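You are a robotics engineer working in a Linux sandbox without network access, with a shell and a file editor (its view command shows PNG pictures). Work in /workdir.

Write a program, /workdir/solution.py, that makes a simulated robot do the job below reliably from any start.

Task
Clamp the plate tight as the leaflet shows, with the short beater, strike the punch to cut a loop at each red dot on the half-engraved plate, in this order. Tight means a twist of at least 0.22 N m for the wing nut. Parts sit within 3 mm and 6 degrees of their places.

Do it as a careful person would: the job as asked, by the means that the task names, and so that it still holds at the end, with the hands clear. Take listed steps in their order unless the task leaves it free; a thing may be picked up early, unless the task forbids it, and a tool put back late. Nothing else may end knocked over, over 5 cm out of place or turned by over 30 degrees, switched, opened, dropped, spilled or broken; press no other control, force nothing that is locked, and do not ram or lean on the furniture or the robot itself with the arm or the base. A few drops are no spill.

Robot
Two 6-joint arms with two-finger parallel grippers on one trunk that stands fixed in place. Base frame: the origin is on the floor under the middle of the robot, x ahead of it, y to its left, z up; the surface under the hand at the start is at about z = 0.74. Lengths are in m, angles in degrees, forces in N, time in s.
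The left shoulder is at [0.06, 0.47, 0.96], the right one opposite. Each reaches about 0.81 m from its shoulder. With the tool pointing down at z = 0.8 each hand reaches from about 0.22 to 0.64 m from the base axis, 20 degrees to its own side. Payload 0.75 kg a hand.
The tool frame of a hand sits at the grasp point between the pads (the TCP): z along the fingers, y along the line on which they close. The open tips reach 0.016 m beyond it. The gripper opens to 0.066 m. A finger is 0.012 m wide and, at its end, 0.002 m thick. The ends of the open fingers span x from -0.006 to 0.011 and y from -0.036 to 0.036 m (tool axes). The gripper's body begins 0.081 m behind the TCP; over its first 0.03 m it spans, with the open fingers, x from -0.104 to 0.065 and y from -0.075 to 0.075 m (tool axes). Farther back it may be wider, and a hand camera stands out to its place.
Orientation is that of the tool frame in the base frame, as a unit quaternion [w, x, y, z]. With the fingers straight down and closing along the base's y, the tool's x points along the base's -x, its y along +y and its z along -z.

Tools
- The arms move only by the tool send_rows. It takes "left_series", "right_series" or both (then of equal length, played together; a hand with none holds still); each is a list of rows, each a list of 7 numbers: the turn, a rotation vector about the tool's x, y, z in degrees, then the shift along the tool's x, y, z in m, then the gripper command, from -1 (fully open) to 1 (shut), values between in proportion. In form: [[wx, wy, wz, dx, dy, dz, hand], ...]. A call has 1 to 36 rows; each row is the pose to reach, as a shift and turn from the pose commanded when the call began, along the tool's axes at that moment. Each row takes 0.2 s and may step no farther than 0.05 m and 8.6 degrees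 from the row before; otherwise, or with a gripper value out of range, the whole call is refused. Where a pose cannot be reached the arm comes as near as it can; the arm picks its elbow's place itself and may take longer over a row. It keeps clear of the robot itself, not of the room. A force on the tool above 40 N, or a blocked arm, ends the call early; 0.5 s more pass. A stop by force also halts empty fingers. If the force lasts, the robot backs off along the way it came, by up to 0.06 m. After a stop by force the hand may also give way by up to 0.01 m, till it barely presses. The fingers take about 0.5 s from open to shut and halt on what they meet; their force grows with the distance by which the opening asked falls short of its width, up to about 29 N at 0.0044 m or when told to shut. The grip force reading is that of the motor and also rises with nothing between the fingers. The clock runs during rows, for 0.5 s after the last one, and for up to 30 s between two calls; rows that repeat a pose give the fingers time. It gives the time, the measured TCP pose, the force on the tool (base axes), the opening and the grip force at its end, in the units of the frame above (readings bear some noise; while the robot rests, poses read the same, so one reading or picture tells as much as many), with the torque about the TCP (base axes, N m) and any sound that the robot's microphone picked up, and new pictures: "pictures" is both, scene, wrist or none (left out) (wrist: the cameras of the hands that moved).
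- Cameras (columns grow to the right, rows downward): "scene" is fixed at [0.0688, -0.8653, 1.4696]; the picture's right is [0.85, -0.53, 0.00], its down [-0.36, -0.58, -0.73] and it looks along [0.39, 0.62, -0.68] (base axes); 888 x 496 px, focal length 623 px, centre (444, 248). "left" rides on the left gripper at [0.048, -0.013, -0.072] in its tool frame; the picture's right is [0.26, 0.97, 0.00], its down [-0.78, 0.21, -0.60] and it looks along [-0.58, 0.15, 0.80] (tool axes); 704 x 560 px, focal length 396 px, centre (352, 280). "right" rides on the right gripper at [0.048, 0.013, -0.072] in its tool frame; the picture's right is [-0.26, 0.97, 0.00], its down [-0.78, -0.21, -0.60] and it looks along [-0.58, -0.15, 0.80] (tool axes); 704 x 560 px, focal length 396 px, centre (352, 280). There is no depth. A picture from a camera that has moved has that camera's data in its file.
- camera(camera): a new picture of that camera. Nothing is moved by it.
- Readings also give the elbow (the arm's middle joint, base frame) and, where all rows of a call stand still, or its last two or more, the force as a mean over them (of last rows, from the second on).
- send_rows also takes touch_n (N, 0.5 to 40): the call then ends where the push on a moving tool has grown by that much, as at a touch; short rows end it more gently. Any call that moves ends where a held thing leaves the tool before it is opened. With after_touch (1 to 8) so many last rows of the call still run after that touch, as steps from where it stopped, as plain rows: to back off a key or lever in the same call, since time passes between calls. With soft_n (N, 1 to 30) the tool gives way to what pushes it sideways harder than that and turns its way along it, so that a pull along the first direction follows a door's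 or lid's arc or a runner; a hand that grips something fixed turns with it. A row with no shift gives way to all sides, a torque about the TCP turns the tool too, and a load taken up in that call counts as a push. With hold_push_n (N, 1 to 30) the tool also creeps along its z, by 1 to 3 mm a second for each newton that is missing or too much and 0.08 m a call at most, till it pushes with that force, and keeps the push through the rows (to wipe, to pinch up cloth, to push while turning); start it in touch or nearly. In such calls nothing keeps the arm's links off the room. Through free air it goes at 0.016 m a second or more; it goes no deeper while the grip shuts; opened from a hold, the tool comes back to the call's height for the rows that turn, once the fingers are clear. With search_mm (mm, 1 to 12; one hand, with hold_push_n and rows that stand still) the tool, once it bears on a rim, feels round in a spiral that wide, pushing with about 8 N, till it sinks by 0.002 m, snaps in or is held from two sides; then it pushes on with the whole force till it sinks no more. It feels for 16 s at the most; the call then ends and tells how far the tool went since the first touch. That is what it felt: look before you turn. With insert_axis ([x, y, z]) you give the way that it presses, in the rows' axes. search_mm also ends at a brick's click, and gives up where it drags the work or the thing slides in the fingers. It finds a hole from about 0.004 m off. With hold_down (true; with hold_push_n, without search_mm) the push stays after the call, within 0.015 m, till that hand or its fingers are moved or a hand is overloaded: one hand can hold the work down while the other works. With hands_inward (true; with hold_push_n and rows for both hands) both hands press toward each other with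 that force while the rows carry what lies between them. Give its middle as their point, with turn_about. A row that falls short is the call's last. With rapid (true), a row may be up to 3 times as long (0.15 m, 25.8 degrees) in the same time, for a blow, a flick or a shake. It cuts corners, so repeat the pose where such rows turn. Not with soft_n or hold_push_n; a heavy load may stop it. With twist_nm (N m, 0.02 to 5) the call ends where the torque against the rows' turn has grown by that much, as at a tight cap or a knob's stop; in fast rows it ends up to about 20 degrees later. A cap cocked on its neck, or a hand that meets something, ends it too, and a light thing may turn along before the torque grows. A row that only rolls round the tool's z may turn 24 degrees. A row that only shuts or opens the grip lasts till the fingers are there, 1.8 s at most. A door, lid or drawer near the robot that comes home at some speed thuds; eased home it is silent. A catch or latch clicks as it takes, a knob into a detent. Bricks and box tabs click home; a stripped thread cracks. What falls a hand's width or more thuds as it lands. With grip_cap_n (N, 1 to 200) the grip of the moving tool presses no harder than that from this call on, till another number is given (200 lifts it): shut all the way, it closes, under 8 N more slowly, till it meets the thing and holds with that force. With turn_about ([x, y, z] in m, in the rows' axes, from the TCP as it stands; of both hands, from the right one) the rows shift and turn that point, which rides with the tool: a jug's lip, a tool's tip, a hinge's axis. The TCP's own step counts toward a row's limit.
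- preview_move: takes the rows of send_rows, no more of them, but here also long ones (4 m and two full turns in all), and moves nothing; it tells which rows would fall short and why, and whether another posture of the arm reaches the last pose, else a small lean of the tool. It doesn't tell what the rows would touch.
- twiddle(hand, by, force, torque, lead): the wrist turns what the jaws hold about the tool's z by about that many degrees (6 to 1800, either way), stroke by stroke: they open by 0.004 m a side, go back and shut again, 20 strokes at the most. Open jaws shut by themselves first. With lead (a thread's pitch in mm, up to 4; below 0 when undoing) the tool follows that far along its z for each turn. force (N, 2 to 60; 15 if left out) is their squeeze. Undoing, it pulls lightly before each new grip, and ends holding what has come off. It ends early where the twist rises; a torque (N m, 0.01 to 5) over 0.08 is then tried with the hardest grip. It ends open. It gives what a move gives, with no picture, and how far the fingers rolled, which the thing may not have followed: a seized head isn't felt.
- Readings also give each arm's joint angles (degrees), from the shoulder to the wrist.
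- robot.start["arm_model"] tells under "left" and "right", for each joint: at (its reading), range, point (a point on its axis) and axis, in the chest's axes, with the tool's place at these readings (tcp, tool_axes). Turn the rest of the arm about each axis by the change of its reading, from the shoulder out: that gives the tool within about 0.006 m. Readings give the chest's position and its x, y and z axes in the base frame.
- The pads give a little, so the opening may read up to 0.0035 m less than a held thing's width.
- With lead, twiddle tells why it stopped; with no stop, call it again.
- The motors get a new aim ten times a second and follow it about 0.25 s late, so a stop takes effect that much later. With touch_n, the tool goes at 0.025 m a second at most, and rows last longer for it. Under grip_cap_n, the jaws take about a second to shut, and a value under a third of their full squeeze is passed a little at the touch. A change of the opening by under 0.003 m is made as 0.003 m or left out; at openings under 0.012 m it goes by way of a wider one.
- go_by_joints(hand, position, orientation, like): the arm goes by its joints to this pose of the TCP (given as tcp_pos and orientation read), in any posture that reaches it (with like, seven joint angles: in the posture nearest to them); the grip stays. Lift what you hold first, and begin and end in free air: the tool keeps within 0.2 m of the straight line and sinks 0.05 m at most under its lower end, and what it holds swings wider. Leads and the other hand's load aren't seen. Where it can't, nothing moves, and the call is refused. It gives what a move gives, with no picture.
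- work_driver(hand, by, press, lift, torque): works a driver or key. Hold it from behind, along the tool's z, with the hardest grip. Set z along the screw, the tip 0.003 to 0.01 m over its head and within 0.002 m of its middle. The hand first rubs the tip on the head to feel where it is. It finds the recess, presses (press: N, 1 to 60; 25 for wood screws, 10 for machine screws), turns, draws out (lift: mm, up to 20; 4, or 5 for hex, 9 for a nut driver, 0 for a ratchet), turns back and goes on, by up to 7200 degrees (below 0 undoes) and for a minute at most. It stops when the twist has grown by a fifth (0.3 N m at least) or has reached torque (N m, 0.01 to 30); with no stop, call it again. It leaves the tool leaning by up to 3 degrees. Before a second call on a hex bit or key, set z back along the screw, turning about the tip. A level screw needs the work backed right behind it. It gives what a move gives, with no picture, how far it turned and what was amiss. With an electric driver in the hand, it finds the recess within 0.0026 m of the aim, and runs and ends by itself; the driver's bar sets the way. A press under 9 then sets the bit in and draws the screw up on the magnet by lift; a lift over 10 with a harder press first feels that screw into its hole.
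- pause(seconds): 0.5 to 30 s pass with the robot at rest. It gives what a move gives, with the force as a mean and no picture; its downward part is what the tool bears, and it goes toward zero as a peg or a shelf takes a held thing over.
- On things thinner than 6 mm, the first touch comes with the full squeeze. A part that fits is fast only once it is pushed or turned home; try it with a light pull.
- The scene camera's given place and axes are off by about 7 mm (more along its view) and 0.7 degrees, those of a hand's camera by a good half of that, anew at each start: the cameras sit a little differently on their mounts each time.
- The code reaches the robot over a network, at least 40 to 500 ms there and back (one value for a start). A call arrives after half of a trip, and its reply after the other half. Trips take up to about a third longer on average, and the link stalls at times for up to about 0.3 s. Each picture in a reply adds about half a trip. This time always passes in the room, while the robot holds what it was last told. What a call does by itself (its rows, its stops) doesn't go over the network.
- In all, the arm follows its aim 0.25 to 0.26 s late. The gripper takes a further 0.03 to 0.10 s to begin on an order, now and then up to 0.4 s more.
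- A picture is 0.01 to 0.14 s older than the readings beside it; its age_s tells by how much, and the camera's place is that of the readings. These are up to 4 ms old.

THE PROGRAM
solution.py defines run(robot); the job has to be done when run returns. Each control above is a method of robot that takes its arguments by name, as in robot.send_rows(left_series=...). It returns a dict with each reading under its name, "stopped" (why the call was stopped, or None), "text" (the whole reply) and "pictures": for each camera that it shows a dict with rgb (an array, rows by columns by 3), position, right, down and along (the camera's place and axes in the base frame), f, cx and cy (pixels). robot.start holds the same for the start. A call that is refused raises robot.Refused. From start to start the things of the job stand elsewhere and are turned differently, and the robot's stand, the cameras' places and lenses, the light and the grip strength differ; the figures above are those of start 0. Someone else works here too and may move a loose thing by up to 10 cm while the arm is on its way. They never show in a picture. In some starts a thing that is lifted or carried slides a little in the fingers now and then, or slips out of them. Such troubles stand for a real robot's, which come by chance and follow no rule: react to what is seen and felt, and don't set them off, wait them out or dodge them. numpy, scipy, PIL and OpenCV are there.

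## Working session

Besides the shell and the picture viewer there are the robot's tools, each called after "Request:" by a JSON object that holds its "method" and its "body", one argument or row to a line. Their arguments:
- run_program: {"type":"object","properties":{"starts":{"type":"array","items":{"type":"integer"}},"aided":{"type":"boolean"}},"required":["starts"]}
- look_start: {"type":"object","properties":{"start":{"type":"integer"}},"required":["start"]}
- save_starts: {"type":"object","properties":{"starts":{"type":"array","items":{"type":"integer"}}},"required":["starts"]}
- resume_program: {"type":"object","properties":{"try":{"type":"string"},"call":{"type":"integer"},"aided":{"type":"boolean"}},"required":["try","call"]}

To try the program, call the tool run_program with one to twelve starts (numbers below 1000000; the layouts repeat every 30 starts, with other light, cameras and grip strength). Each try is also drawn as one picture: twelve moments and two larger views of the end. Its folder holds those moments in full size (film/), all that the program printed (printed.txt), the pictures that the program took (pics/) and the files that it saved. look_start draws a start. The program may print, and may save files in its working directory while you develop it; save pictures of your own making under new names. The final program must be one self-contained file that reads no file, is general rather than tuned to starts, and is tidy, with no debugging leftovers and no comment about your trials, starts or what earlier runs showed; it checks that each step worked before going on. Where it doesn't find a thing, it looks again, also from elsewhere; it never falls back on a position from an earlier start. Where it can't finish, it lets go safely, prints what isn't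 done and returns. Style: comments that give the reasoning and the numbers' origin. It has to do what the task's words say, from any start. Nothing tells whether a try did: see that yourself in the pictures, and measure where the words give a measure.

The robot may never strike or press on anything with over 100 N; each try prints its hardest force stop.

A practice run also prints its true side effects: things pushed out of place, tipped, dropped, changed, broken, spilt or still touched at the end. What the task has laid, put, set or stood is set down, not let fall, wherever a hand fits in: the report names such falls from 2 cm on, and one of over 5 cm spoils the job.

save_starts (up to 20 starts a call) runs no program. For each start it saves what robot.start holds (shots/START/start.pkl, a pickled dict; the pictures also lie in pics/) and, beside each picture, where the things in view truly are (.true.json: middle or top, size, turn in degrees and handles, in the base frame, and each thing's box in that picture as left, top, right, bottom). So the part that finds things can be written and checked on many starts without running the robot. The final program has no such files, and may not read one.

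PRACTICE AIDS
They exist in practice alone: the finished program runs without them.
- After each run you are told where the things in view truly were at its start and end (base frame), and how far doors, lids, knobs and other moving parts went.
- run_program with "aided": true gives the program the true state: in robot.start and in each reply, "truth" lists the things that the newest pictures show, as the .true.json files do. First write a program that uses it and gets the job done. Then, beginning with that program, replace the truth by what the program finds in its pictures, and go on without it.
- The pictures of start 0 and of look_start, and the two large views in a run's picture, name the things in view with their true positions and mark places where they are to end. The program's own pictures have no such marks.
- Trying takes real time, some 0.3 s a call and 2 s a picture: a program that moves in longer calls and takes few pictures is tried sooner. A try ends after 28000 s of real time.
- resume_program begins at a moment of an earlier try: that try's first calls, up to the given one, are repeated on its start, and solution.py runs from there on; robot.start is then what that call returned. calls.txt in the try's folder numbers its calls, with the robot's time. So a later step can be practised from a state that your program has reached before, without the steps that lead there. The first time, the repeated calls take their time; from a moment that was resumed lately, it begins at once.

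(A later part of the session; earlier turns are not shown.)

View /workdir/tmp/a.png

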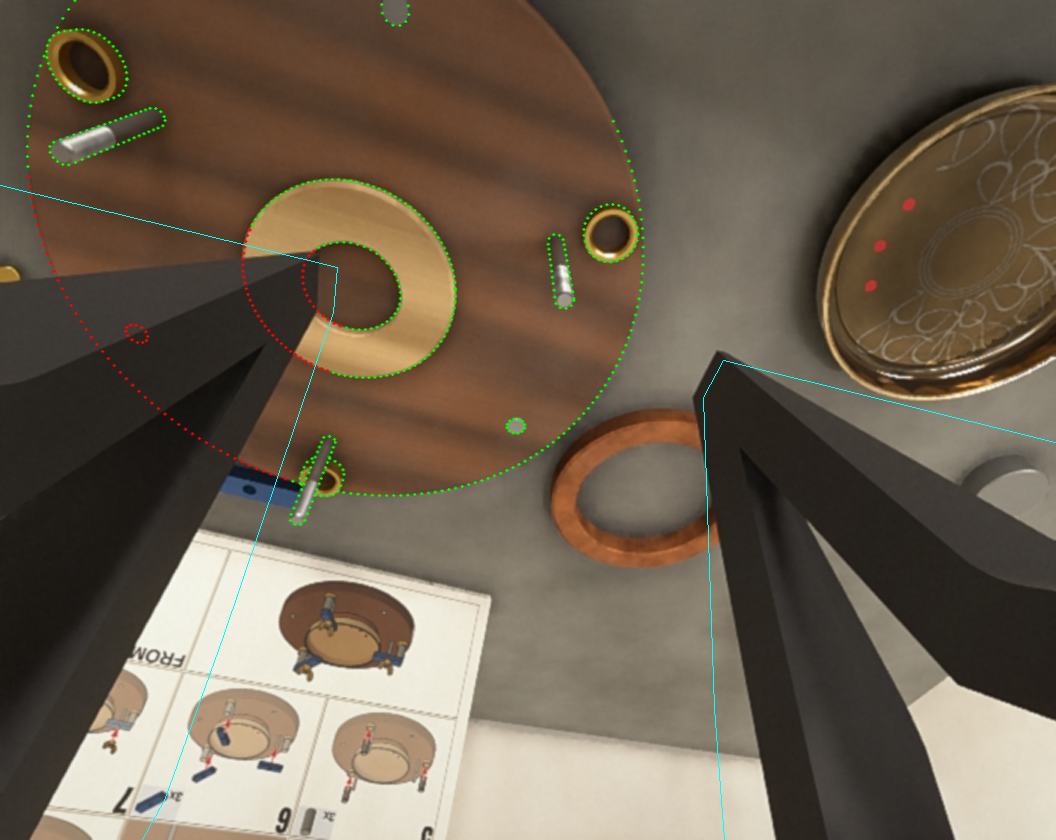

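```bash
cd /workdir; ls; cat build.sh; wc -l src/*; ls runs
```

```text
__pycache__
build.sh
old
pics
runs
shots
solution.py
src
start0
tmp
tools_montage.py
#!/bin/bash
# build.sh [dev files...]
cd /workdir; cat src/[0-9]*.py > solution.py
if [ $# -gt 0 ]; then cat src/dev_util.py >> solution.py; for f in "$@"; do cat src/dev_$f.py >> solution.py; done; fi
cat src/[0-9]*.py src/dev_util.py > tmp/sol.py
python3 -m py_compile solution.py && echo built $(wc -l < solution.py)
  158 src/10_kin.py
  115 src/20_shapes.py
  209 src/30_vision.py
  124 src/40_arm.py
   84 src/50_calib.py
   29 src/dev_survey.py
   39 src/dev_util.py
  758 total
002_start1
004_start0
005_start0
006_start0
007_start0
007_start1
007_start30
008_start0
009_start0
```

```bash
cd /workdir; cat src/10_kin.py src/20_shapes.py
```

```text
import cv2
import numpy as np
from scipy.optimize import least_squares
from scipy.spatial import ConvexHull
from scipy.spatial.transform import Rotation

MM = 0.001
EX, EY, EZ = np.eye(3)
TABLE = 0.74                                   # height of the table top, from the task


class Failed(Exception):
    """A step did not work out; the message says which."""


def note(*words):
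    print(*words, flush=True)


# ----------------------------------------------------------------------------------------------
# Poses (4 x 4 matrices, angles in degrees; everything also works on stacks of them)
# ----------------------------------------------------------------------------------------------

def unit(v):
    return v / (np.linalg.norm(v, axis=-1, keepdims=True) + 1e-12)


def turn(axis, degrees):
    """Pose that turns about the x, y or z axis (0, 1, 2)."""
    a = np.radians(degrees)
    T = np.zeros(np.shape(a) + (4, 4))
    i, j = (axis + 1) % 3, (axis + 2) % 3
    T[..., axis, axis] = T[..., 3, 3] = 1
    T[..., i, i] = T[..., j, j] = np.cos(a)
    T[..., j, i] = np.sin(a)
    T[..., i, j] = -np.sin(a)
    return T


def shift(x, y=None, z=None):
    """Pose that shifts by a vector, or by three numbers."""
    v = np.asarray(x, float) if y is None else np.stack(np.broadcast_arrays(x, y, z), -1)
    T = np.zeros(v.shape[:-1] + (4, 4)) + np.eye(4)
    T[..., :3, 3] = v
    return T


def twist(v):
    """Pose from a shift and a rotation vector in radians (six numbers)."""
    T = shift(v[:3])
    T[:3, :3] = Rotation.from_rotvec(v[3:]).as_matrix()
    return T


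def untwist(T):
    return np.concatenate([pos(T), Rotation.from_matrix(T[..., :3, :3]).as_rotvec()], -1)


def inv(T):
    return np.linalg.inv(T)


def pos(T):
    return T[..., :3, 3]


def apply(T, points):
    return points @ np.swapaxes(T[..., :3, :3], -1, -2) + T[..., None, :3, 3]


def angle_between(a, b):
    return np.degrees(np.arccos(np.clip((unit(a) * unit(b)).sum(-1), -1, 1)))


def heading(v):
    return np.degrees(np.arctan2(v[..., 1], v[..., 0]))


def wrap(degrees, period=360):
    return (degrees + period / 2) % period - period / 2


def about(point, T):
    """The motion T, carried out about a point instead of the origin."""
    return shift(point) @ T @ shift(-np.asarray(point))


def pointing(yaw, pitch=0.0):
    """Tool axes with the fingers down and closing across `yaw`, then tipped forward by `pitch`."""
    return turn(2, yaw) @ turn(1, 180 - np.asarray(pitch, float))


# ----------------------------------------------------------------------------------------------
# Arm kinematics. Lengths and joint ranges are those of robot.start["arm_model"]; the left arm's
# joints 1, 4 and 6 count the other way round.
# ----------------------------------------------------------------------------------------------

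SIDES = ("left", "right")
SHOULDER = {"left": np.array([0.06, 0.47, 0.96]), "right": np.array([0.06, -0.47, 0.96])}
JOINT_SIGN = {"left": np.array([-1, 1, 1, -1, 1, -1.0]), "right": np.ones(6)}
UPPER_ARM, FOREARM, HAND = np.array([0.05955, 0, 0.3]), 0.3, 0.2
# Ranges with room for offsets and friction. The elbow stays bent by 9 degrees and the wrist by
# 14, since rows are poses and a straight elbow or wrist leaves the joints undetermined.
Q_LOW = np.array([-100, -60, 20, -165, 14, -168.0])
Q_HIGH = np.array([100, 69, 165, 165, 121, 168.0])


def links(side, q):
    """Frames after each of the six joints; the last one is the tool's."""
    waist = shift(SHOULDER[side]) @ turn(2, q[..., 0])
    upper = waist @ turn(1, q[..., 1])
    fore = upper @ shift(UPPER_ARM) @ turn(1, q[..., 2])
    rolled = fore @ shift(FOREARM * EZ) @ turn(2, q[..., 3])
    wrist = rolled @ turn(1, q[..., 4])
    return waist, upper, fore, rolled, wrist, wrist @ shift(HAND * EZ) @ turn(2, q[..., 5])


def fk(side, q):
    return links(side, q)[-1]


def ik(side, T):
    """Joint angles for tool poses, elbow up; NaN where the arm is too short."""
    w = pos(T) - HAND * T[..., :3, 2] - SHOULDER[side]
    upper, crook = np.linalg.norm(UPPER_ARM), np.arctan2(UPPER_ARM[0], UPPER_ARM[2])
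    c = ((w ** 2).sum(-1) - upper ** 2 - FOREARM ** 2) / (2 * upper * FOREARM)
    bend = np.where(abs(c) <= 1, np.arccos(np.clip(c, -1, 1)), np.nan)
    lean = (np.arctan2(np.hypot(w[..., 0], w[..., 1]), w[..., 2])
            - np.arctan2(FOREARM * np.sin(bend), upper + FOREARM * np.cos(bend)))
    q1, q2, q3 = heading(w), np.degrees(lean - crook), np.degrees(bend + crook)
    M = turn(1, -q2 - q3) @ turn(2, -q1) @ T
    q5 = np.degrees(np.arccos(np.clip(M[..., 2, 2], -1, 1)))
    q6 = np.degrees(np.arctan2(M[..., 2, 1], -M[..., 2, 0]))
    return np.stack([q1, q2, q3, heading(M[..., :3, 2]), q5, q6], -1)


def joint_room(q):
    """Degrees left to the nearest end of a joint's range; below zero if out of reach."""
    return np.nan_to_num(np.minimum(q - Q_LOW, Q_HIGH - q).min(-1), nan=-99.0)


def jacobian(side, q):
    """Shift (m) and turn (rad) of the tool, in base axes, for one degree of each joint."""
    frames = links(side, q)
    axes = np.array([T[:3, k] for T, k in zip(frames, (2, 1, 1, 2, 1, 2))])
    arms = pos(frames[-1]) - np.array([pos(T) for T in frames])
    return np.radians(np.c_[np.cross(axes, arms), axes].T)


def gravity_torque(side, q, load):
    """N m on each joint from the links (about 0.8, 0.7 and 0.9 kg) and a load at the TCP."""
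    frames = links(side, q)
    s, e, w, t = (pos(frames[k]) for k in (1, 2, 3, 5))
    masses = [(0.8, s + 0.7 * (e - s), 1), (0.73, e + 0.55 * (w - e), 2),
              (0.9, w + 0.4 * (t - w), 5), (load, t, 5)]
    return np.array([sum(np.cross(c - pos(T), -9.81 * m * EZ) @ T[:3, k]
                         for m, c, last in masses if j <= last)
                     for j, (T, k) in enumerate(zip(frames, (2, 1, 1, 2, 1, 2)))])


# ----------------------------------------------------------------------------------------------
# Shapes. Each thing is a few convex solids; they give its outline in a picture, what it hides
# and what a hand must keep clear of. Sizes are in mm, measured with the hand cameras.
# ----------------------------------------------------------------------------------------------

class Solid:
    def __init__(self, corners, contrast=None):
        """`contrast`: how it differs from its surroundings in (lightness, redness, yellowness)."""
        self.corners = np.asarray(corners, float) * MM
        planes = ConvexHull(self.corners).equations
        self.planes = planes[np.unique(planes.round(5), axis=0, return_index=True)[1]]
        self.contrast = contrast

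    def depth(self, points):
        """Distance outside the solid (too small near its edges, which is the safe side)."""
        return (points @ self.planes[:, :3].T + self.planes[:, 3]).max(-1)

    def hides(self, eye, points, margin):
        """Whether the solid, grown by a margin, lies between the eye and each point."""
        start = self.planes[:, :3] @ eye + self.planes[:, 3] - margin
        slope = (points - eye) @ self.planes[:, :3].T
        t = -start / np.where(abs(slope) < 1e-9, 1e-9, slope)
        enters = np.where(slope < -1e-9, t, 0).max(1)
        leaves = np.where(slope >= -1e-9, t, 1).min(1)
        return enters < np.minimum(leaves, 1)


def circle(radius, z, at=(0, 0), n=48):
    a = np.arange(n) * 2 * np.pi / n
    return np.c_[at[0] + radius * np.cos(a), at[1] + radius * np.sin(a), np.full(n, z)]


def lathe(profile, at=(0, 0), n=48):
    """Corners of a round solid from (radius, height) pairs."""
    return np.concatenate([circle(r, z, at, n) for r, z in profile])


def box(x, y, z):
    return np.array([(a, b, c) for a in x for b in y for c in z], float)


class Rim:
    """A circular edge that is not on the outline: round a hole, or where two faces meet.

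    `half` says where it shows, on the side "near" to the eye, "far" from it or "all" round;
    `facing` is the way (up 1, down -1) from which it can be seen at all.
    """

    def __init__(self, radius, z, half, contrast=None, at=(0, 0), facing=1):
        self.radius, self.half, self.contrast, self.facing = radius * MM, half, contrast, facing
        self.centre = np.array([at[0], at[1], z]) * MM


class Shape:
    def __init__(self, solids, rims=(), outlined=None, skin=None):
        """`outlined`: the solids whose outline is looked for; `skin`: points that stand for it."""
        self.solids, self.rims = list(solids), list(rims)
        self.outlined = self.solids if outlined is None else list(outlined)
        self.corners = np.concatenate([s.corners for s in self.solids])
        self.skin = np.concatenate([cover(s) for s in self.solids]) if skin is None else skin
        self.middle = (self.corners.min(0) + self.corners.max(0)) / 2


def cover(solid):
    """Points on a solid's surface, 4 mm apart on small ones and 12 mm on large ones."""
    step = np.clip(np.ptp(solid.corners, axis=0).max() / 18, 4 * MM, 12 * MM)
    found = [solid.corners]
    for a, b, c in solid.corners[ConvexHull(solid.corners).simplices]:
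        n = int(max(np.linalg.norm([a - b, b - c, c - a], axis=1)) / step * 2) + 1
        u, v = np.nonzero(np.add.outer(np.arange(n + 1), np.arange(n + 1)) <= n)
        found.append(a + np.outer(u / n, b - a) + np.outer(v / n, c - a))
    found = np.concatenate(found)
    return found[np.unique(np.floor(found / step), axis=0, return_index=True)[1]]


# Contrasts of the materials against the grey table and the brown block.
GOLD, BLUE, BROWN, PALE = (0.25, 0, 0.8), (0, -0.6, -0.6), (0, 1.5, 0), (1, 0, 0)
STEEL_ON_WOOD, TEAL = (0.15, -1.2, 0), (0, -1, 0)

# The block's frame is at the middle of its top, with x towards the stud farthest from the robot.
BLOCK_HEIGHT, BLOCK_RADIUS = 30, 151.4
STUD_CIRCLE, STUD_HEIGHT, SOCKET_CIRCLE, SOCKET_HEIGHT, SCREW_CIRCLE = 108, 68.4, 135, 9.5, 125
STATIONS = (0, 120, -120)


def polar(radius, degrees):
    return radius * np.array([np.cos(np.radians(degrees)), np.sin(np.radians(degrees))])


def block_shape():
    slab = Solid(lathe([(BLOCK_RADIUS, -BLOCK_HEIGHT), (BLOCK_RADIUS, -1)], n=72))
    seen = [Solid(lathe([(53.4, 0), (53.4, 4.7)], n=72), PALE)]
    dark = tuple(-np.array(PALE))
    rims = [Rim(BLOCK_RADIUS, -1, "far", BROWN), Rim(25.5, 5.3, "near", dark), Rim(25.5, 0, "far", dark)]
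    for a in STATIONS:
        seen.append(Solid(lathe([(12.6, 0), (12.6, SOCKET_HEIGHT)], polar(SOCKET_CIRCLE, a)), (0.4, 0, 0.6)))
        seen.append(Solid(lathe([(3.85, 0), (3.85, STUD_HEIGHT - 1), (2.9, STUD_HEIGHT)],
                                polar(STUD_CIRCLE, a), 24), STEEL_ON_WOOD))
        rims.append(Rim(5.5, 0.5, "all", (0.5, -1, 0), polar(SCREW_CIRCLE, a + 60)))
    return Shape([slab] + seen, rims, outlined=seen)


BLOCK = block_shape()

# The hand in tool axes. A finger is a triangle that thickens from its tip; it is given for a shut
# hand and moves out by half the opening.
TIP, PAD_X, MAX_OPENING = 16 * MM, 2.5 * MM, 0.066
FINGER = Solid(np.concatenate([box((2.5 - w, 2.5 + w), (0, t), (z,)) for w, t, z in
                               ((4, 2, 16), (11, 10, 0), (26, 29, -30), (32, 38, -46), (24, 40, -66))]))
HAND_BODY = [Solid(box((-26, 22), (-88, 88), (-93, -64))),                        # rail
             Solid(np.r_[box((20, 66), (-25, 25), (-86, -72)), box((40, 62), (-22, 22), (-64,))]),  # camera
             Solid(np.r_[box((-126, -40), (-38, 38), (-130, -108)), box((-116, -96), (-38, 38), (-88,))]),
             Solid(box((-42, 32), (-36, 36), (-215, -92)))]                        # motor and wrist
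```

```bash
cd /workdir; cat src/30_vision.py src/40_arm.py
```

```text
# ----------------------------------------------------------------------------------------------
# Fitting shapes to pictures
# ----------------------------------------------------------------------------------------------

def features(colours):
    """Lightness, redness and yellowness as log ratios, so that the light's strength drops out."""
    c = np.log(colours + 10)
    return np.stack([c.mean(-1), c[..., 0] - c[..., 1], c[..., 1] - c[..., 2]], -1)


def sample(image, uv):
    """The image at pixel positions of any array shape."""
    flat = uv.reshape(-1, 2).astype(np.float32)
    rows = np.resize(flat, (len(flat) // 1000 + 1, 1000, 2))
    values = cv2.remap(image, rows[..., 0], rows[..., 1], cv2.INTER_LINEAR, borderMode=cv2.BORDER_REPLICATE)
    return values.reshape(rows.shape[0] * 1000, -1)[:len(flat)].reshape(uv.shape[:-1] + image.shape[2:])


class View:
    """A picture from a hand camera, with the arm's state when it was taken."""

    def __init__(self, arm, picture):
        self.arm, self.motors, self.opening = arm, arm.motors.copy(), arm.opening
        self.image = cv2.GaussianBlur(picture["rgb"].astype(np.float32), (0, 0), 0.6)
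        self.f = picture["f"]
        self.centre = np.array([picture["cx"], picture["cy"]]) - 0.5     # pixels count from their middles
        self.locate()

    def locate(self):
        """Takes the camera's place from the arm's latest calibration."""
        self.tool = fk(self.arm.side, self.motors + self.arm.offsets)
        self.camera = self.tool @ self.arm.mount

    def project(self, points):
        v = (points - pos(self.camera)) @ self.camera[:3, :3]
        return v[..., :2] / np.maximum(v[..., 2:], 0.005) * self.f + self.centre

    def inside(self, uv, border=0.0):
        size = np.array(self.image.shape[1::-1])
        return ((uv > border) & (uv < size - 1 - border)).all(-1)

    def on_plane(self, uv, z):
        """Where the rays through these pixels meet the level plane at height z."""
        d = (np.asarray(uv, float) - self.centre) / self.f
        rays = np.concatenate([d, np.ones(d.shape[:-1] + (1,))], -1) @ self.camera[:3, :3].T
        return pos(self.camera) + rays * ((z - pos(self.camera)[2]) / np.minimum(rays[..., 2:], -1e-3))

    def fingers(self):
        return [(FINGER, self.tool @ flip @ shift(0, self.opening / 2, 0))
                for flip in (np.eye(4), np.diag([1, -1, 1, 1.0]))]

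    def hidden(self, points, others=(), margin=1.5 * MM):
        """Which points lie behind the camera's own fingers or behind other (solid, pose) pairs."""
        hidden = np.zeros(len(points), bool)
        for solid, T in self.fingers() + list(others):
            back = inv(T)
            hidden |= solid.hides(apply(back, pos(self.camera)[None])[0], apply(back, points), margin)
        return hidden

    def find_edges(self, uv, normals, contrasts, reach):
        """Along each normal, the offset in pixels of the best edge within reach, and its strength."""
        t = np.arange(-reach - 2.5, reach + 2.51, 0.5)
        line = uv[:, None] + t[:, None] * normals[:, None]
        along = (normals[:, ::-1] * [1, -1])[:, None]
        profile = sum(sample(self.image, line + s * along) for s in (-1, 0, 1)) / 3
        F = features(profile)
        step = (F[:, 1:-9] + F[:, 3:-7] - F[:, 7:-3] - F[:, 9:-1]) / 2
        # Where no contrast is known any step counts, less the gentle slope of a shadow round it.
        slope = (F[:, :-10] + F[:, 1:-9] - F[:, 3:-7] - F[:, 2:-8]
                 + F[:, 7:-3] + F[:, 8:-2] - F[:, 9:-1] - F[:, 10:]) / 2
        strength = np.where(contrasts.any(1)[:, None], (step * contrasts[:, None]).sum(-1),
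                            np.linalg.norm((step - 0.5 * slope) * [1.5, 1.5, 1], axis=-1))
        t = t[5:-5]
        best = np.argmax(strength * (1 - 0.4 * (t / reach) ** 2), 1)
        k = np.arange(len(best))
        # The logarithm would pull an edge to its dark side, so the plain colours place it.
        window = profile[k[:, None], best[:, None] + np.arange(1, 10)]
        fall = np.einsum("nkc,nc->nk", window[:, :-1] - window[:, 1:], window[:, 0] - window[:, -1])
        fall = np.maximum(fall, 0) ** 2
        fine = fall @ (np.arange(8) - 3.5) * 0.5 / (fall.sum(1) + 1e-9)
        return t[best] + fine, strength[k, best]


def outline(view, shape, T, spacing=4.0):
    """Points on a shape's edges as a view sees it: in its own frame, with normals and contrasts."""
    eye = apply(inv(T), pos(view.camera)[None])[0]
    found = []
    for solid in shape.outlined:
        uv = view.project(apply(T, solid.corners))
        a = cv2.convexHull(uv.astype(np.float32), returnPoints=False)[:, 0]
        b = np.roll(a, -1)
        length = np.linalg.norm(uv[b] - uv[a], axis=1)
        ends = np.cumsum(length)
        s = np.arange(0, ends[-1], max(spacing, ends[-1] / 150))
        k = np.searchsorted(ends, s, side="right")
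        part = (1 - (ends[k] - s) / length[k])[:, None]
        points = solid.corners[a[k]] * (1 - part) + solid.corners[b[k]] * part
        normals = unit((uv[b] - uv[a])[k][:, ::-1] * [1, -1])
        normals *= np.sign(((uv[a[k]] - uv.mean(0)) * normals).sum(1))[:, None]
        keep = np.ones(len(points), bool)
        for other in shape.solids:
            if other is not solid:
                # Outlines of one material merge, so there the solid behind counts too.
                merge = other.contrast == solid.contrast
                keep &= ~other.hides(eye, eye + (points - eye) * (2 if merge else 0.99), 0.2 * MM)
        found.append((points[keep], normals[keep], solid.contrast))
    for rim in shape.rims:
        if (eye - rim.centre)[2] * rim.facing <= 0:
            continue
        pixels = 2 * np.pi * rim.radius * view.f / np.linalg.norm(eye - rim.centre)
        out = circle(1, 0, n=int(np.clip(pixels / spacing, 12, 200)))
        points = rim.centre + rim.radius * out
        toward = (unit(eye - points) * out).sum(1)
        keep = {"near": toward > 0.03, "far": toward < -0.03, "all": toward > -2}[rim.half]
        for solid in shape.solids:
            if solid.depth(rim.centre) > MM or rim.radius > 0.1:
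                keep &= ~solid.hides(eye, eye + (points - eye) * 0.98, 0.2 * MM)
        uv = view.project(apply(T, points))
        normals = unit((np.roll(uv, 1, 0) - np.roll(uv, -1, 0))[:, ::-1] * [1, -1])
        normals *= np.sign(((view.project(apply(T, points + 1e-4 * out)) - uv) * normals).sum(1))[:, None]
        found.append((points[keep], normals[keep], rim.contrast))
    return (np.concatenate([p for p, _, _ in found]), np.concatenate([n for _, n, _ in found]),
            np.concatenate([np.tile(c or (0, 0, 0), (len(p), 1)) for p, _, c in found]))


class Fit:
    """A fitted pose; `match` is the share of the `count` expected edge points that were found."""

    def __init__(self, pose, match, count, information):
        self.pose, self.match, self.count, self.information = pose, match, count, information


def freedom(shifts, turns, axes=np.eye(4)):
    """How far a fit may stray from its guess (mm, degrees, along some axes), as an information matrix."""
    A = np.kron(np.eye(2), axes[:3, :3])
    return A @ np.diag(np.r_[np.array(shifts) * MM, np.radians(turns)] ** -2.0) @ A.T


def fit_shape(views, shape, guess, prior, reaches=(12, 8, 5, 3, 3), others=(), start=None):
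    """Moves a shape from a guessed pose till its outline lies on the edges in the views."""
    T = (guess if start is None else start).copy()
    match, count, H = 0.0, 0, prior
    for reach in reaches:
        pairs, count = [], 0
        for view in views:
            points, normals, contrasts = outline(view, shape, T)
            uv = view.project(apply(T, points))
            seen = view.inside(uv, 4)
            seen[seen] = ~view.hidden(apply(T, points[seen]), others)
            if seen.sum() >= 4:
                offsets, strength = view.find_edges(uv[seen], normals[seen], contrasts[seen], reach)
                edge = strength > 0.12                  # about four times the grain
                target = uv[seen] + offsets[:, None] * normals[seen]
                pairs.append((view, points[seen][edge], normals[seen][edge], target[edge]))
                count += seen.sum()
        if not pairs:
            return Fit(T, 0.0, 0, prior)
        for _ in range(4):
            residual, slopes = [], []
            for view, points, normals, target in pairs:
                P = apply(T, points)
                v = (P - pos(view.camera)) @ view.camera[:3, :3]
                g = np.c_[normals, -(normals * v[:, :2]).sum(1) / v[:, 2]] * (view.f / v[:, 2:])
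                g = g @ view.camera[:3, :3].T
                residual.append(((view.project(P) - target) * normals).sum(1))
                slopes.append(np.c_[g, np.cross(P - pos(T), g)])
            residual, slopes = np.concatenate(residual), np.concatenate(slopes)
            # Neighbouring points share their errors, so they count with three times their scatter.
            scatter = max(0.5, reach / 5)
            weight = 1 / (1 + (residual / scatter) ** 2) / (3 * scatter) ** 2
            H = slopes.T * weight @ slopes + prior
            strayed = np.r_[pos(T) - pos(guess), untwist(T @ inv(guess))[3:]]
            step = -np.linalg.solve(H, slopes.T * weight @ residual + prior @ strayed)
            T = about(pos(T), twist(step)) @ T
        match = (abs(residual) < 1.2).sum() / count
    return Fit(T, match, count, H)


class Chart:
    """A level plane as a grid, onto which views are laid so that searches are in metres."""

    def __init__(self, low, high, z, cell):
        x, y = (np.arange(a, b, cell) for a, b in zip(low, high))
        self.points = np.stack(np.broadcast_arrays(x[:, None], y[None], z), -1)
        self.cell = cell

    def lay(self, view):
        """The view's features on the grid, and where the grid is in sight."""
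        uv = view.project(self.points)
        clear = np.ones(view.image.shape[:2], np.float32)
        for solid, T in view.fingers():
            corners = np.clip(view.project(apply(T, solid.corners)), -3000, 3000)
            cv2.fillConvexPoly(clear, cv2.convexHull(corners.astype(np.int32)), 0)
        clear = cv2.erode(clear, np.ones((13, 13)))
        return features(sample(view.image, uv)), (sample(clear, uv) > 0.99) & view.inside(uv, 2)

    def band(self, values, seen, inner, outer):
        """Mean of the values seen between two radii (mm) round each cell, and the share seen."""
        n = int(outer * MM / self.cell) + 1
        r = np.hypot(*np.mgrid[-n:n + 1, -n:n + 1]) * self.cell / MM
        kernel = ((r >= inner) & (r <= outer)).astype(np.float32)
        total, share = (cv2.filter2D(a.astype(np.float32), -1, kernel / kernel.sum(),
                                     borderType=cv2.BORDER_CONSTANT) for a in (values * seen, seen))
        return total / np.maximum(share, 0.05), share

    def peak(self, score):
        return self.points[np.unravel_index(np.argmax(score), score.shape)]


# ----------------------------------------------------------------------------------------------
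# Moving an arm. Plans are in true joint angles; the motors read these less the calibrated
# offsets, and are commanded that much further as their friction will hold them back.
# ----------------------------------------------------------------------------------------------

def quaternion_pose(p, q):
    T = shift(p)
    T[:3, :3] = Rotation.from_quat([*q[1:], q[0]]).as_matrix()
    return T


class Arm:
    def __init__(self, robot, side):
        self.robot, self.side = robot, side
        self.offsets = np.zeros(6)
        self.load = 0.0                         # kg in the hand
        self.grip = -1.0
        self.learned = np.zeros((2, 6))         # lag beyond the model, going up and going down
        self.way = np.zeros(6)                  # the way each joint last went
        self.read(robot.start)
        picture = robot.start["pictures"][side]
        camera = shift(picture["position"])
        axes = np.array([picture[k] for k in ("right", "down", "along")]).T
        camera[:3, :3] = Rotation.from_matrix(axes).as_matrix()
        self.nominal_mount = inv(self.reported) @ camera
        self.mount = self.nominal_mount.copy()
        self.command, self.command_q = self.reported, self.motors.copy()

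    # -- readings --

    def read(self, reply):
        self.reply, s = reply, self.side
        self.reported = quaternion_pose(reply[s + "_tcp_pos"], reply[s + "_orientation"])
        self.opening, self.force = reply[s + "_gripper_width"], np.array(reply[s + "_ft_force"])
        # The angles are rounded to 0.1 degrees, which is 1 mm at the tool; the pose refines them.
        q = np.delete(reply[s + "_joint angles"], 2) * JOINT_SIGN[s]
        T = fk(s, q)
        miss = np.r_[pos(self.reported) - pos(T), untwist(self.reported @ inv(T))[3:]]
        weight = 1 / np.array([1e-4] * 3 + [1e-3] * 3)
        J = jacobian(s, q) * weight[:, None]
        self.motors = q + np.linalg.solve(J.T @ J + np.eye(6) / 0.05 ** 2, J.T @ (miss * weight))

    @property
    def q(self):
        return self.motors + self.offsets

    @property
    def tool(self):
        return fk(self.side, self.q)

    def look(self):
        """A picture with the arm at rest."""
        return View(self, self.send([self.command] * 2, pictures="wrist")["pictures"][self.side])

    # -- commands --

    def sync(self, q):
        """Goes to a posture by an absolute command; rows are relative, so this anchors them."""
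        T = fk(self.side, q - self.offsets)
        x, y, z, w = Rotation.from_matrix(T[:3, :3]).as_quat().tolist()
        like = np.insert(q * JOINT_SIGN[self.side], 2, 0).tolist()
        self.read(self.robot.go_by_joints(hand=self.side, position=pos(T).tolist(),
                                          orientation=[w, x, y, z], like=like))
        self.command, self.command_q, self.way = T, q - self.offsets, np.zeros(6)

    def send(self, poses, **options):
        """Commands these poses, one a row, in as many calls as it takes."""
        for first in range(0, len(poses), 36):
            batch = poses[first:first + 36]
            steps = untwist(inv(self.command) @ np.array(batch))
            rows = np.c_[np.degrees(steps[:, 3:]), steps[:, :3], np.full(len(batch), self.grip)]
            self.read(self.robot.send_rows(**{self.side + "_series": rows.tolist()}, **options))
            if self.reply["stopped"]:
                # After a stop the robot takes the measured pose as its command.
                self.command, self.command_q, self.way = self.reported, self.motors.copy(), np.zeros(6)
                raise Failed(f"the {self.side} arm was stopped: {self.reply['stopped']}")
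            self.command = batch[-1]
        return self.reply

    def lag(self, q, way):
        """Degrees by which each motor comes to rest off its command, going one way or the other.

        Measured in slow moves through free air; it grows with the torque that a joint bears.
        """
        g = gravity_torque(self.side, q, self.load)
        up = [-0.17, 0.085 * g[1] - 0.4, -0.25, 0.5 * g[3] - 0.22, 0.5 * g[4] - 0.27, -0.15]
        down = [0.17, 0.26 * g[1] + 0.65, 0.26 * g[2], 0.5 * g[3] + 0.22, 0.5 * g[4] + 0.33, 0.15]
        return np.where(way > 0, up + self.learned[0], down + self.learned[1])

    def follow(self, path, speed=0.03, learn=True, hold=1, **options):
        """Moves through true joint postures, at so many metres a row at the most."""
        q, command_q, way = self.q, self.command_q, self.way
        poses, goals = [self.command], []
        for goal in path:
            change = goal - q
            moves = abs(change) > 0.04          # half an encoder step
            way = np.where(moves, np.sign(change), way)
            span = untwist(inv(fk(self.side, q)) @ fk(self.side, goal))
            rows = int(np.ceil(max(np.linalg.norm(span[:3]) / speed, abs(change).max() / speed / 300, 1)))
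            for k in range(1, rows + 1):
                via = q + change * k / rows
                aim = np.where(moves, via - self.offsets - self.lag(via, way), command_q)
                # A row may step 0.05 m and 8.6 degrees.
                span = untwist(inv(poses[-1]) @ fk(self.side, aim))
                n = int(max(np.linalg.norm(span[:3]) / 0.045, np.degrees(np.linalg.norm(span[3:])) / 8)) + 1
                poses += [fk(self.side, command_q + (aim - command_q) * i / n) for i in range(1, n + 1)]
                command_q = aim
            q = np.where(moves, goal, q)
            goals.append(change)
        self.send(poses[1:] + poses[-1:] * hold, **options)
        self.command_q, self.way = command_q, way
        if learn:
            # Only slow last legs show the friction; fast ones overshoot.
            clean = (abs(goals[-1]) > 0.15) & (abs(goals[-1]).max() < 8)
            miss = np.clip(self.q - q, -0.5, 0.5) * clean * 0.4
            self.learned += [miss * (way > 0), miss * (way < 0)]
            self.learned = np.clip(self.learned, -0.8, 0.8)

    def set_grip(self, opening, **options):
        """Opens or shuts the fingers to so many metres, with the arm at rest."""
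        self.grip = float(np.clip(1 - 2 * opening / MAX_OPENING, -1, 1))
        self.send([self.command] * 3, **options)
```

```bash
cd /workdir; cat src/50_calib.py src/dev_util.py src/dev_survey.py
```

```text
# ----------------------------------------------------------------------------------------------
# Calibration. The block is fixed and its shape is known, so each picture of it tells where the
# camera truly is. Constant joint offsets and a shifted camera mount explain that to 0.3 mm.
# ----------------------------------------------------------------------------------------------

BLOCK_TOP = TABLE + BLOCK_HEIGHT * MM


def spot_block(view, near=None):
    """Finds the block in one view by its brown disc, pale middle ring and brass sockets."""
    low, high = ((0.15, -0.45), (0.85, 0.45)) if near is None else (near[:2] - 0.22, near[:2] + 0.22)
    chart = Chart(low, high, BLOCK_TOP + 4 * MM, 2 * MM)
    F, seen = chart.lay(view)
    ring, ring_seen = chart.band(F[..., 0], seen, 29, 50)
    wood = np.maximum(chart.band(F[..., 0], seen, 0, 22)[0], chart.band(F[..., 0], seen, 57, 75)[0])
    disc, disc_seen = chart.band(F[..., 1], seen, 60, 145)
    brown = disc - chart.band(F[..., 1], seen, 158, 180)[0]
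    score = np.minimum(ring - wood, 0.7) + 2 * brown - (ring_seen < 0.5) - (disc_seen < 0.3)
    if score.max() < 0.4:
        return None
    centre = chart.peak(score) * [1, 1, 0] + BLOCK_TOP * EZ
    yaws = np.arange(-60, 60, 1.5)
    rims = np.concatenate([circle(11, SOCKET_HEIGHT, polar(SOCKET_CIRCLE, a), 16) for a in STATIONS]) * MM
    brass = cv2.GaussianBlur(features(view.image) @ np.array([0.2, -0.5, 1], np.float32), (0, 0), 4)
    yaw = yaws[sample(brass, view.project(apply(shift(centre) @ turn(2, yaws), rims))).mean(1).argmax()]
    guess = shift(centre) @ turn(2, yaw)
    fit = fit_shape([view], BLOCK, guess, freedom([15] * 3, [4] * 3), (18, 14, 10, 6, 4, 3, 3))
    return fit if fit.match > 0.6 and fit.count > 120 else None


class Calibration:
    def __init__(self, arms):
        self.arms = arms
        self.sightings = []                     # (side, motors, block as the camera saw it, weights)
        self.block = None
        self.x = np.zeros(4 + 12 * len(arms))

    def add(self, view, fit):
        # The encoders' steps of 0.09 degrees blur each camera pose by about 0.4 mm and 0.08 degrees.
        spread = inv(fit.information) + inv(freedom([0.4] * 3, [0.08] * 3))
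        self.sightings.append((view.arm.side, view.motors, inv(view.camera) @ fit.pose,
                               np.linalg.cholesky(inv(spread)).T))
        if self.block is None:
            self.x[:4] = *pos(fit.pose)[:2], BLOCK_TOP, heading(fit.pose[:3, 0])
        self.solve()

    def unpack(self, x):
        arms = {}
        for k, (side, arm) in enumerate(self.arms.items()):
            own = x[4 + 12 * k:16 + 12 * k]
            arms[side] = own[:6], twist(np.r_[own[6:9] * MM, np.radians(own[9:])]) @ arm.nominal_mount
        return shift(x[:3]) @ turn(2, x[3]), arms

    def solve(self):
        # Expected sizes: offsets of the three big joints, of the wrist, mount shift (mm) and turn.
        sizes = np.tile([0.3] * 3 + [2.5] * 3 + [2.5] * 3 + [0.25] * 3, len(self.arms))
        groups = {side: [np.array(c) for c in zip(*[s[1:] for s in self.sightings if s[0] == side])]
                  for side in self.arms}

        def misses(x):
            block, arms = self.unpack(x)
            out = [x[4:] / sizes, [(x[2] - BLOCK_TOP) / (0.5 * MM)]]
            for side, group in groups.items():
                if group:
                    motors, seen, weights = group
                    T = fk(side, motors + arms[side][0]) @ arms[side][1] @ seen
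                    miss = np.c_[pos(T) - pos(block), untwist(T @ inv(block))[:, 3:]]
                    out.append(np.einsum("nij,nj->ni", weights, miss).ravel())
            return np.concatenate(out)

        result = least_squares(misses, self.x, loss="soft_l1", f_scale=2, x_scale=np.r_[[MM] * 3, 0.2, sizes])
        self.x, self.misfit = result.x, np.sqrt(np.mean(result.fun ** 2))
        self.block, arms = self.unpack(self.x)
        for side, arm in self.arms.items():
            arm.offsets, arm.mount = arms[side]


def viewpoint(arm, target, distance, yaw, pitch, lean=0.0):
    """Tool pose whose camera has a target just above the middle of its picture, clear of the fingers."""
    axes = turn(2, yaw) @ turn(0, lean) @ pointing(0, pitch)
    sight = arm.mount @ shift(distance * unit(np.array([0, -0.15, 1])))
    return shift(target - pos(axes @ sight)) @ axes


import pickle
np.set_printoptions(linewidth=200, suppress=True, precision=2)
def draw(view, things, scale=1, crop=None, size=None):
    """things: list of (shape, T). returns BGR image"""
    im = np.clip(view.image, 0, 255).astype(np.uint8)[:, :, ::-1].copy()
    o = np.zeros(2)
    if crop is not None:
        c = view.project(np.asarray(crop[0], float)[None])[0]; w = int(crop[1] * view.f / np.linalg.norm(crop[0] - pos(view.camera)))
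        o = np.clip(np.round(c - w), -5000, 5000); M = np.float32([[1, 0, -o[0]], [0, 1, -o[1]]]); im = cv2.warpAffine(im, M, (2 * w, 2 * w))
        scale = (size or 400) / (2 * w)
    im = cv2.resize(im, None, fx=scale, fy=scale, interpolation=cv2.INTER_CUBIC if scale > 1 else cv2.INTER_AREA)
    for shape, T in things:
        P, n, c = outline(view, shape, T, 4.0)
        if not len(P): continue
        W = apply(T, P); hid = view.hidden(W)
        for uv, h in zip(view.project(W), hid):
            x = ((uv - o + .5) * scale - .5) * 16
            if abs(x).max() < 1e6: cv2.circle(im, (int(x[0]), int(x[1])), 14, (0, 0, 255) if h else (0, 255, 0), -1, cv2.LINE_AA, 4)
    return im
def mont(ims, cols, scale=1.0):
    ims = [cv2.resize(i, None, fx=scale, fy=scale, interpolation=cv2.INTER_AREA) for i in ims]
    h = max(i.shape[0] for i in ims); w = max(i.shape[1] for i in ims); rows = (len(ims) + cols - 1) // cols
    M = np.zeros((rows * h, cols * w, 3), np.uint8)
    for k, i in enumerate(ims): M[k // cols * h:k // cols * h + i.shape[0], k % cols * w:k % cols * w + i.shape[1]] = i
    return M
class FakeArm:
    pass
def pack(v):
    return dict(side=v.arm.side, motors=v.motors, opening=v.opening, rgb=v.rgb, f=v.f, c=v.centre, offsets=v.arm.offsets.copy(), mount=v.arm.mount.copy())
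def unpack(d, cal=None):
    a = FakeArm(); a.side, a.motors, a.opening = d['side'], d['motors'], d['opening']
    a.offsets, a.mount = (d['offsets'], d['mount']) if cal is None else cal[d['side']]
    return View(a, dict(rgb=d['rgb'], f=d['f'], cx=d['c'][0] + .5, cy=d['c'][1] + .5))
_vinit = View.__init__
def _init(self, arm, picture):
    _vinit(self, arm, picture); self.rgb = picture['rgb']
View.__init__ = _init
def run(robot):
    import time
    arms={s:Arm(robot,s) for s in SIDES}; cal=Calibration(arms); V=[]; truth={}
    def look(a):
        v=a.look(); V.append(v)
        for t in a.reply.get('truth',[]): truth[(t['name'],tuple(t['centre']))]=t
        return v
    home={s:np.array([0,-25,115,0,80,0.]) for s in SIDES}
    for s,a in arms.items(): a.sync(home[s])
    for s,sg in (('right',1),('left',-1)):
        a=arms[s]
        for yaw,pitch,lean,d in ((25,-5,0,.40),(-10,5,10,.30),(70,-10,0,.30),(120,-10,-20,.27),(45,15,-10,.24),(-35,-15,15,.27),(60,0,20,.24)):
            tgt=np.array([.47,-.03,.77]) if cal.block is None else pos(cal.block)
            for k in range(12):
                T=viewpoint(a,tgt,d,yaw*sg,pitch,lean*sg); 
                rad=unit((tgt-SHOULDER[s])*[1,1,0]); T=about(tgt,twist(np.r_[0,0,0,np.radians(-4*k)*np.cross(EZ,rad)]))@T
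                q=ik(s,T)
                if joint_room(q)>3: break
            print(s,k,pos(T),q)
            if joint_room(q)<0: continue
            a.follow([q],0.04); v=look(a); t=time.time()
            f=spot_block(v,None if cal.block is None else pos(cal.block))
            if f: cal.add(v,f); print('   ',f.match.round(2),f.count,cal.misfit.round(2),cal.x[:4]*[1e3,1e3,1e3,1],cal.x[16:] if s=='right' else cal.x[4:16],round(time.time()-t,2))
            else: print('    none')
        for x,y,yaw in ((.56,.20,20),(.60,.36,0),(.60,.55,-10),(.36,.58,0),(.36,.38,0),(.36,.18,15)):
            T=viewpoint(a,np.array([x+.04,-sg*y,.75]),.36,yaw*sg,-15); q=ik(s,T); print(s,pos(T),q)
            a.follow([q],0.04); look(a)
        a.follow([home[s]],0.04)
    pickle.dump(dict(views=[pack(v) for v in V],cal={s:(a.offsets,a.mount) for s,a in arms.items()},block=cal.block,truth=list(truth.values())),open('survey.pkl','wb'))
```

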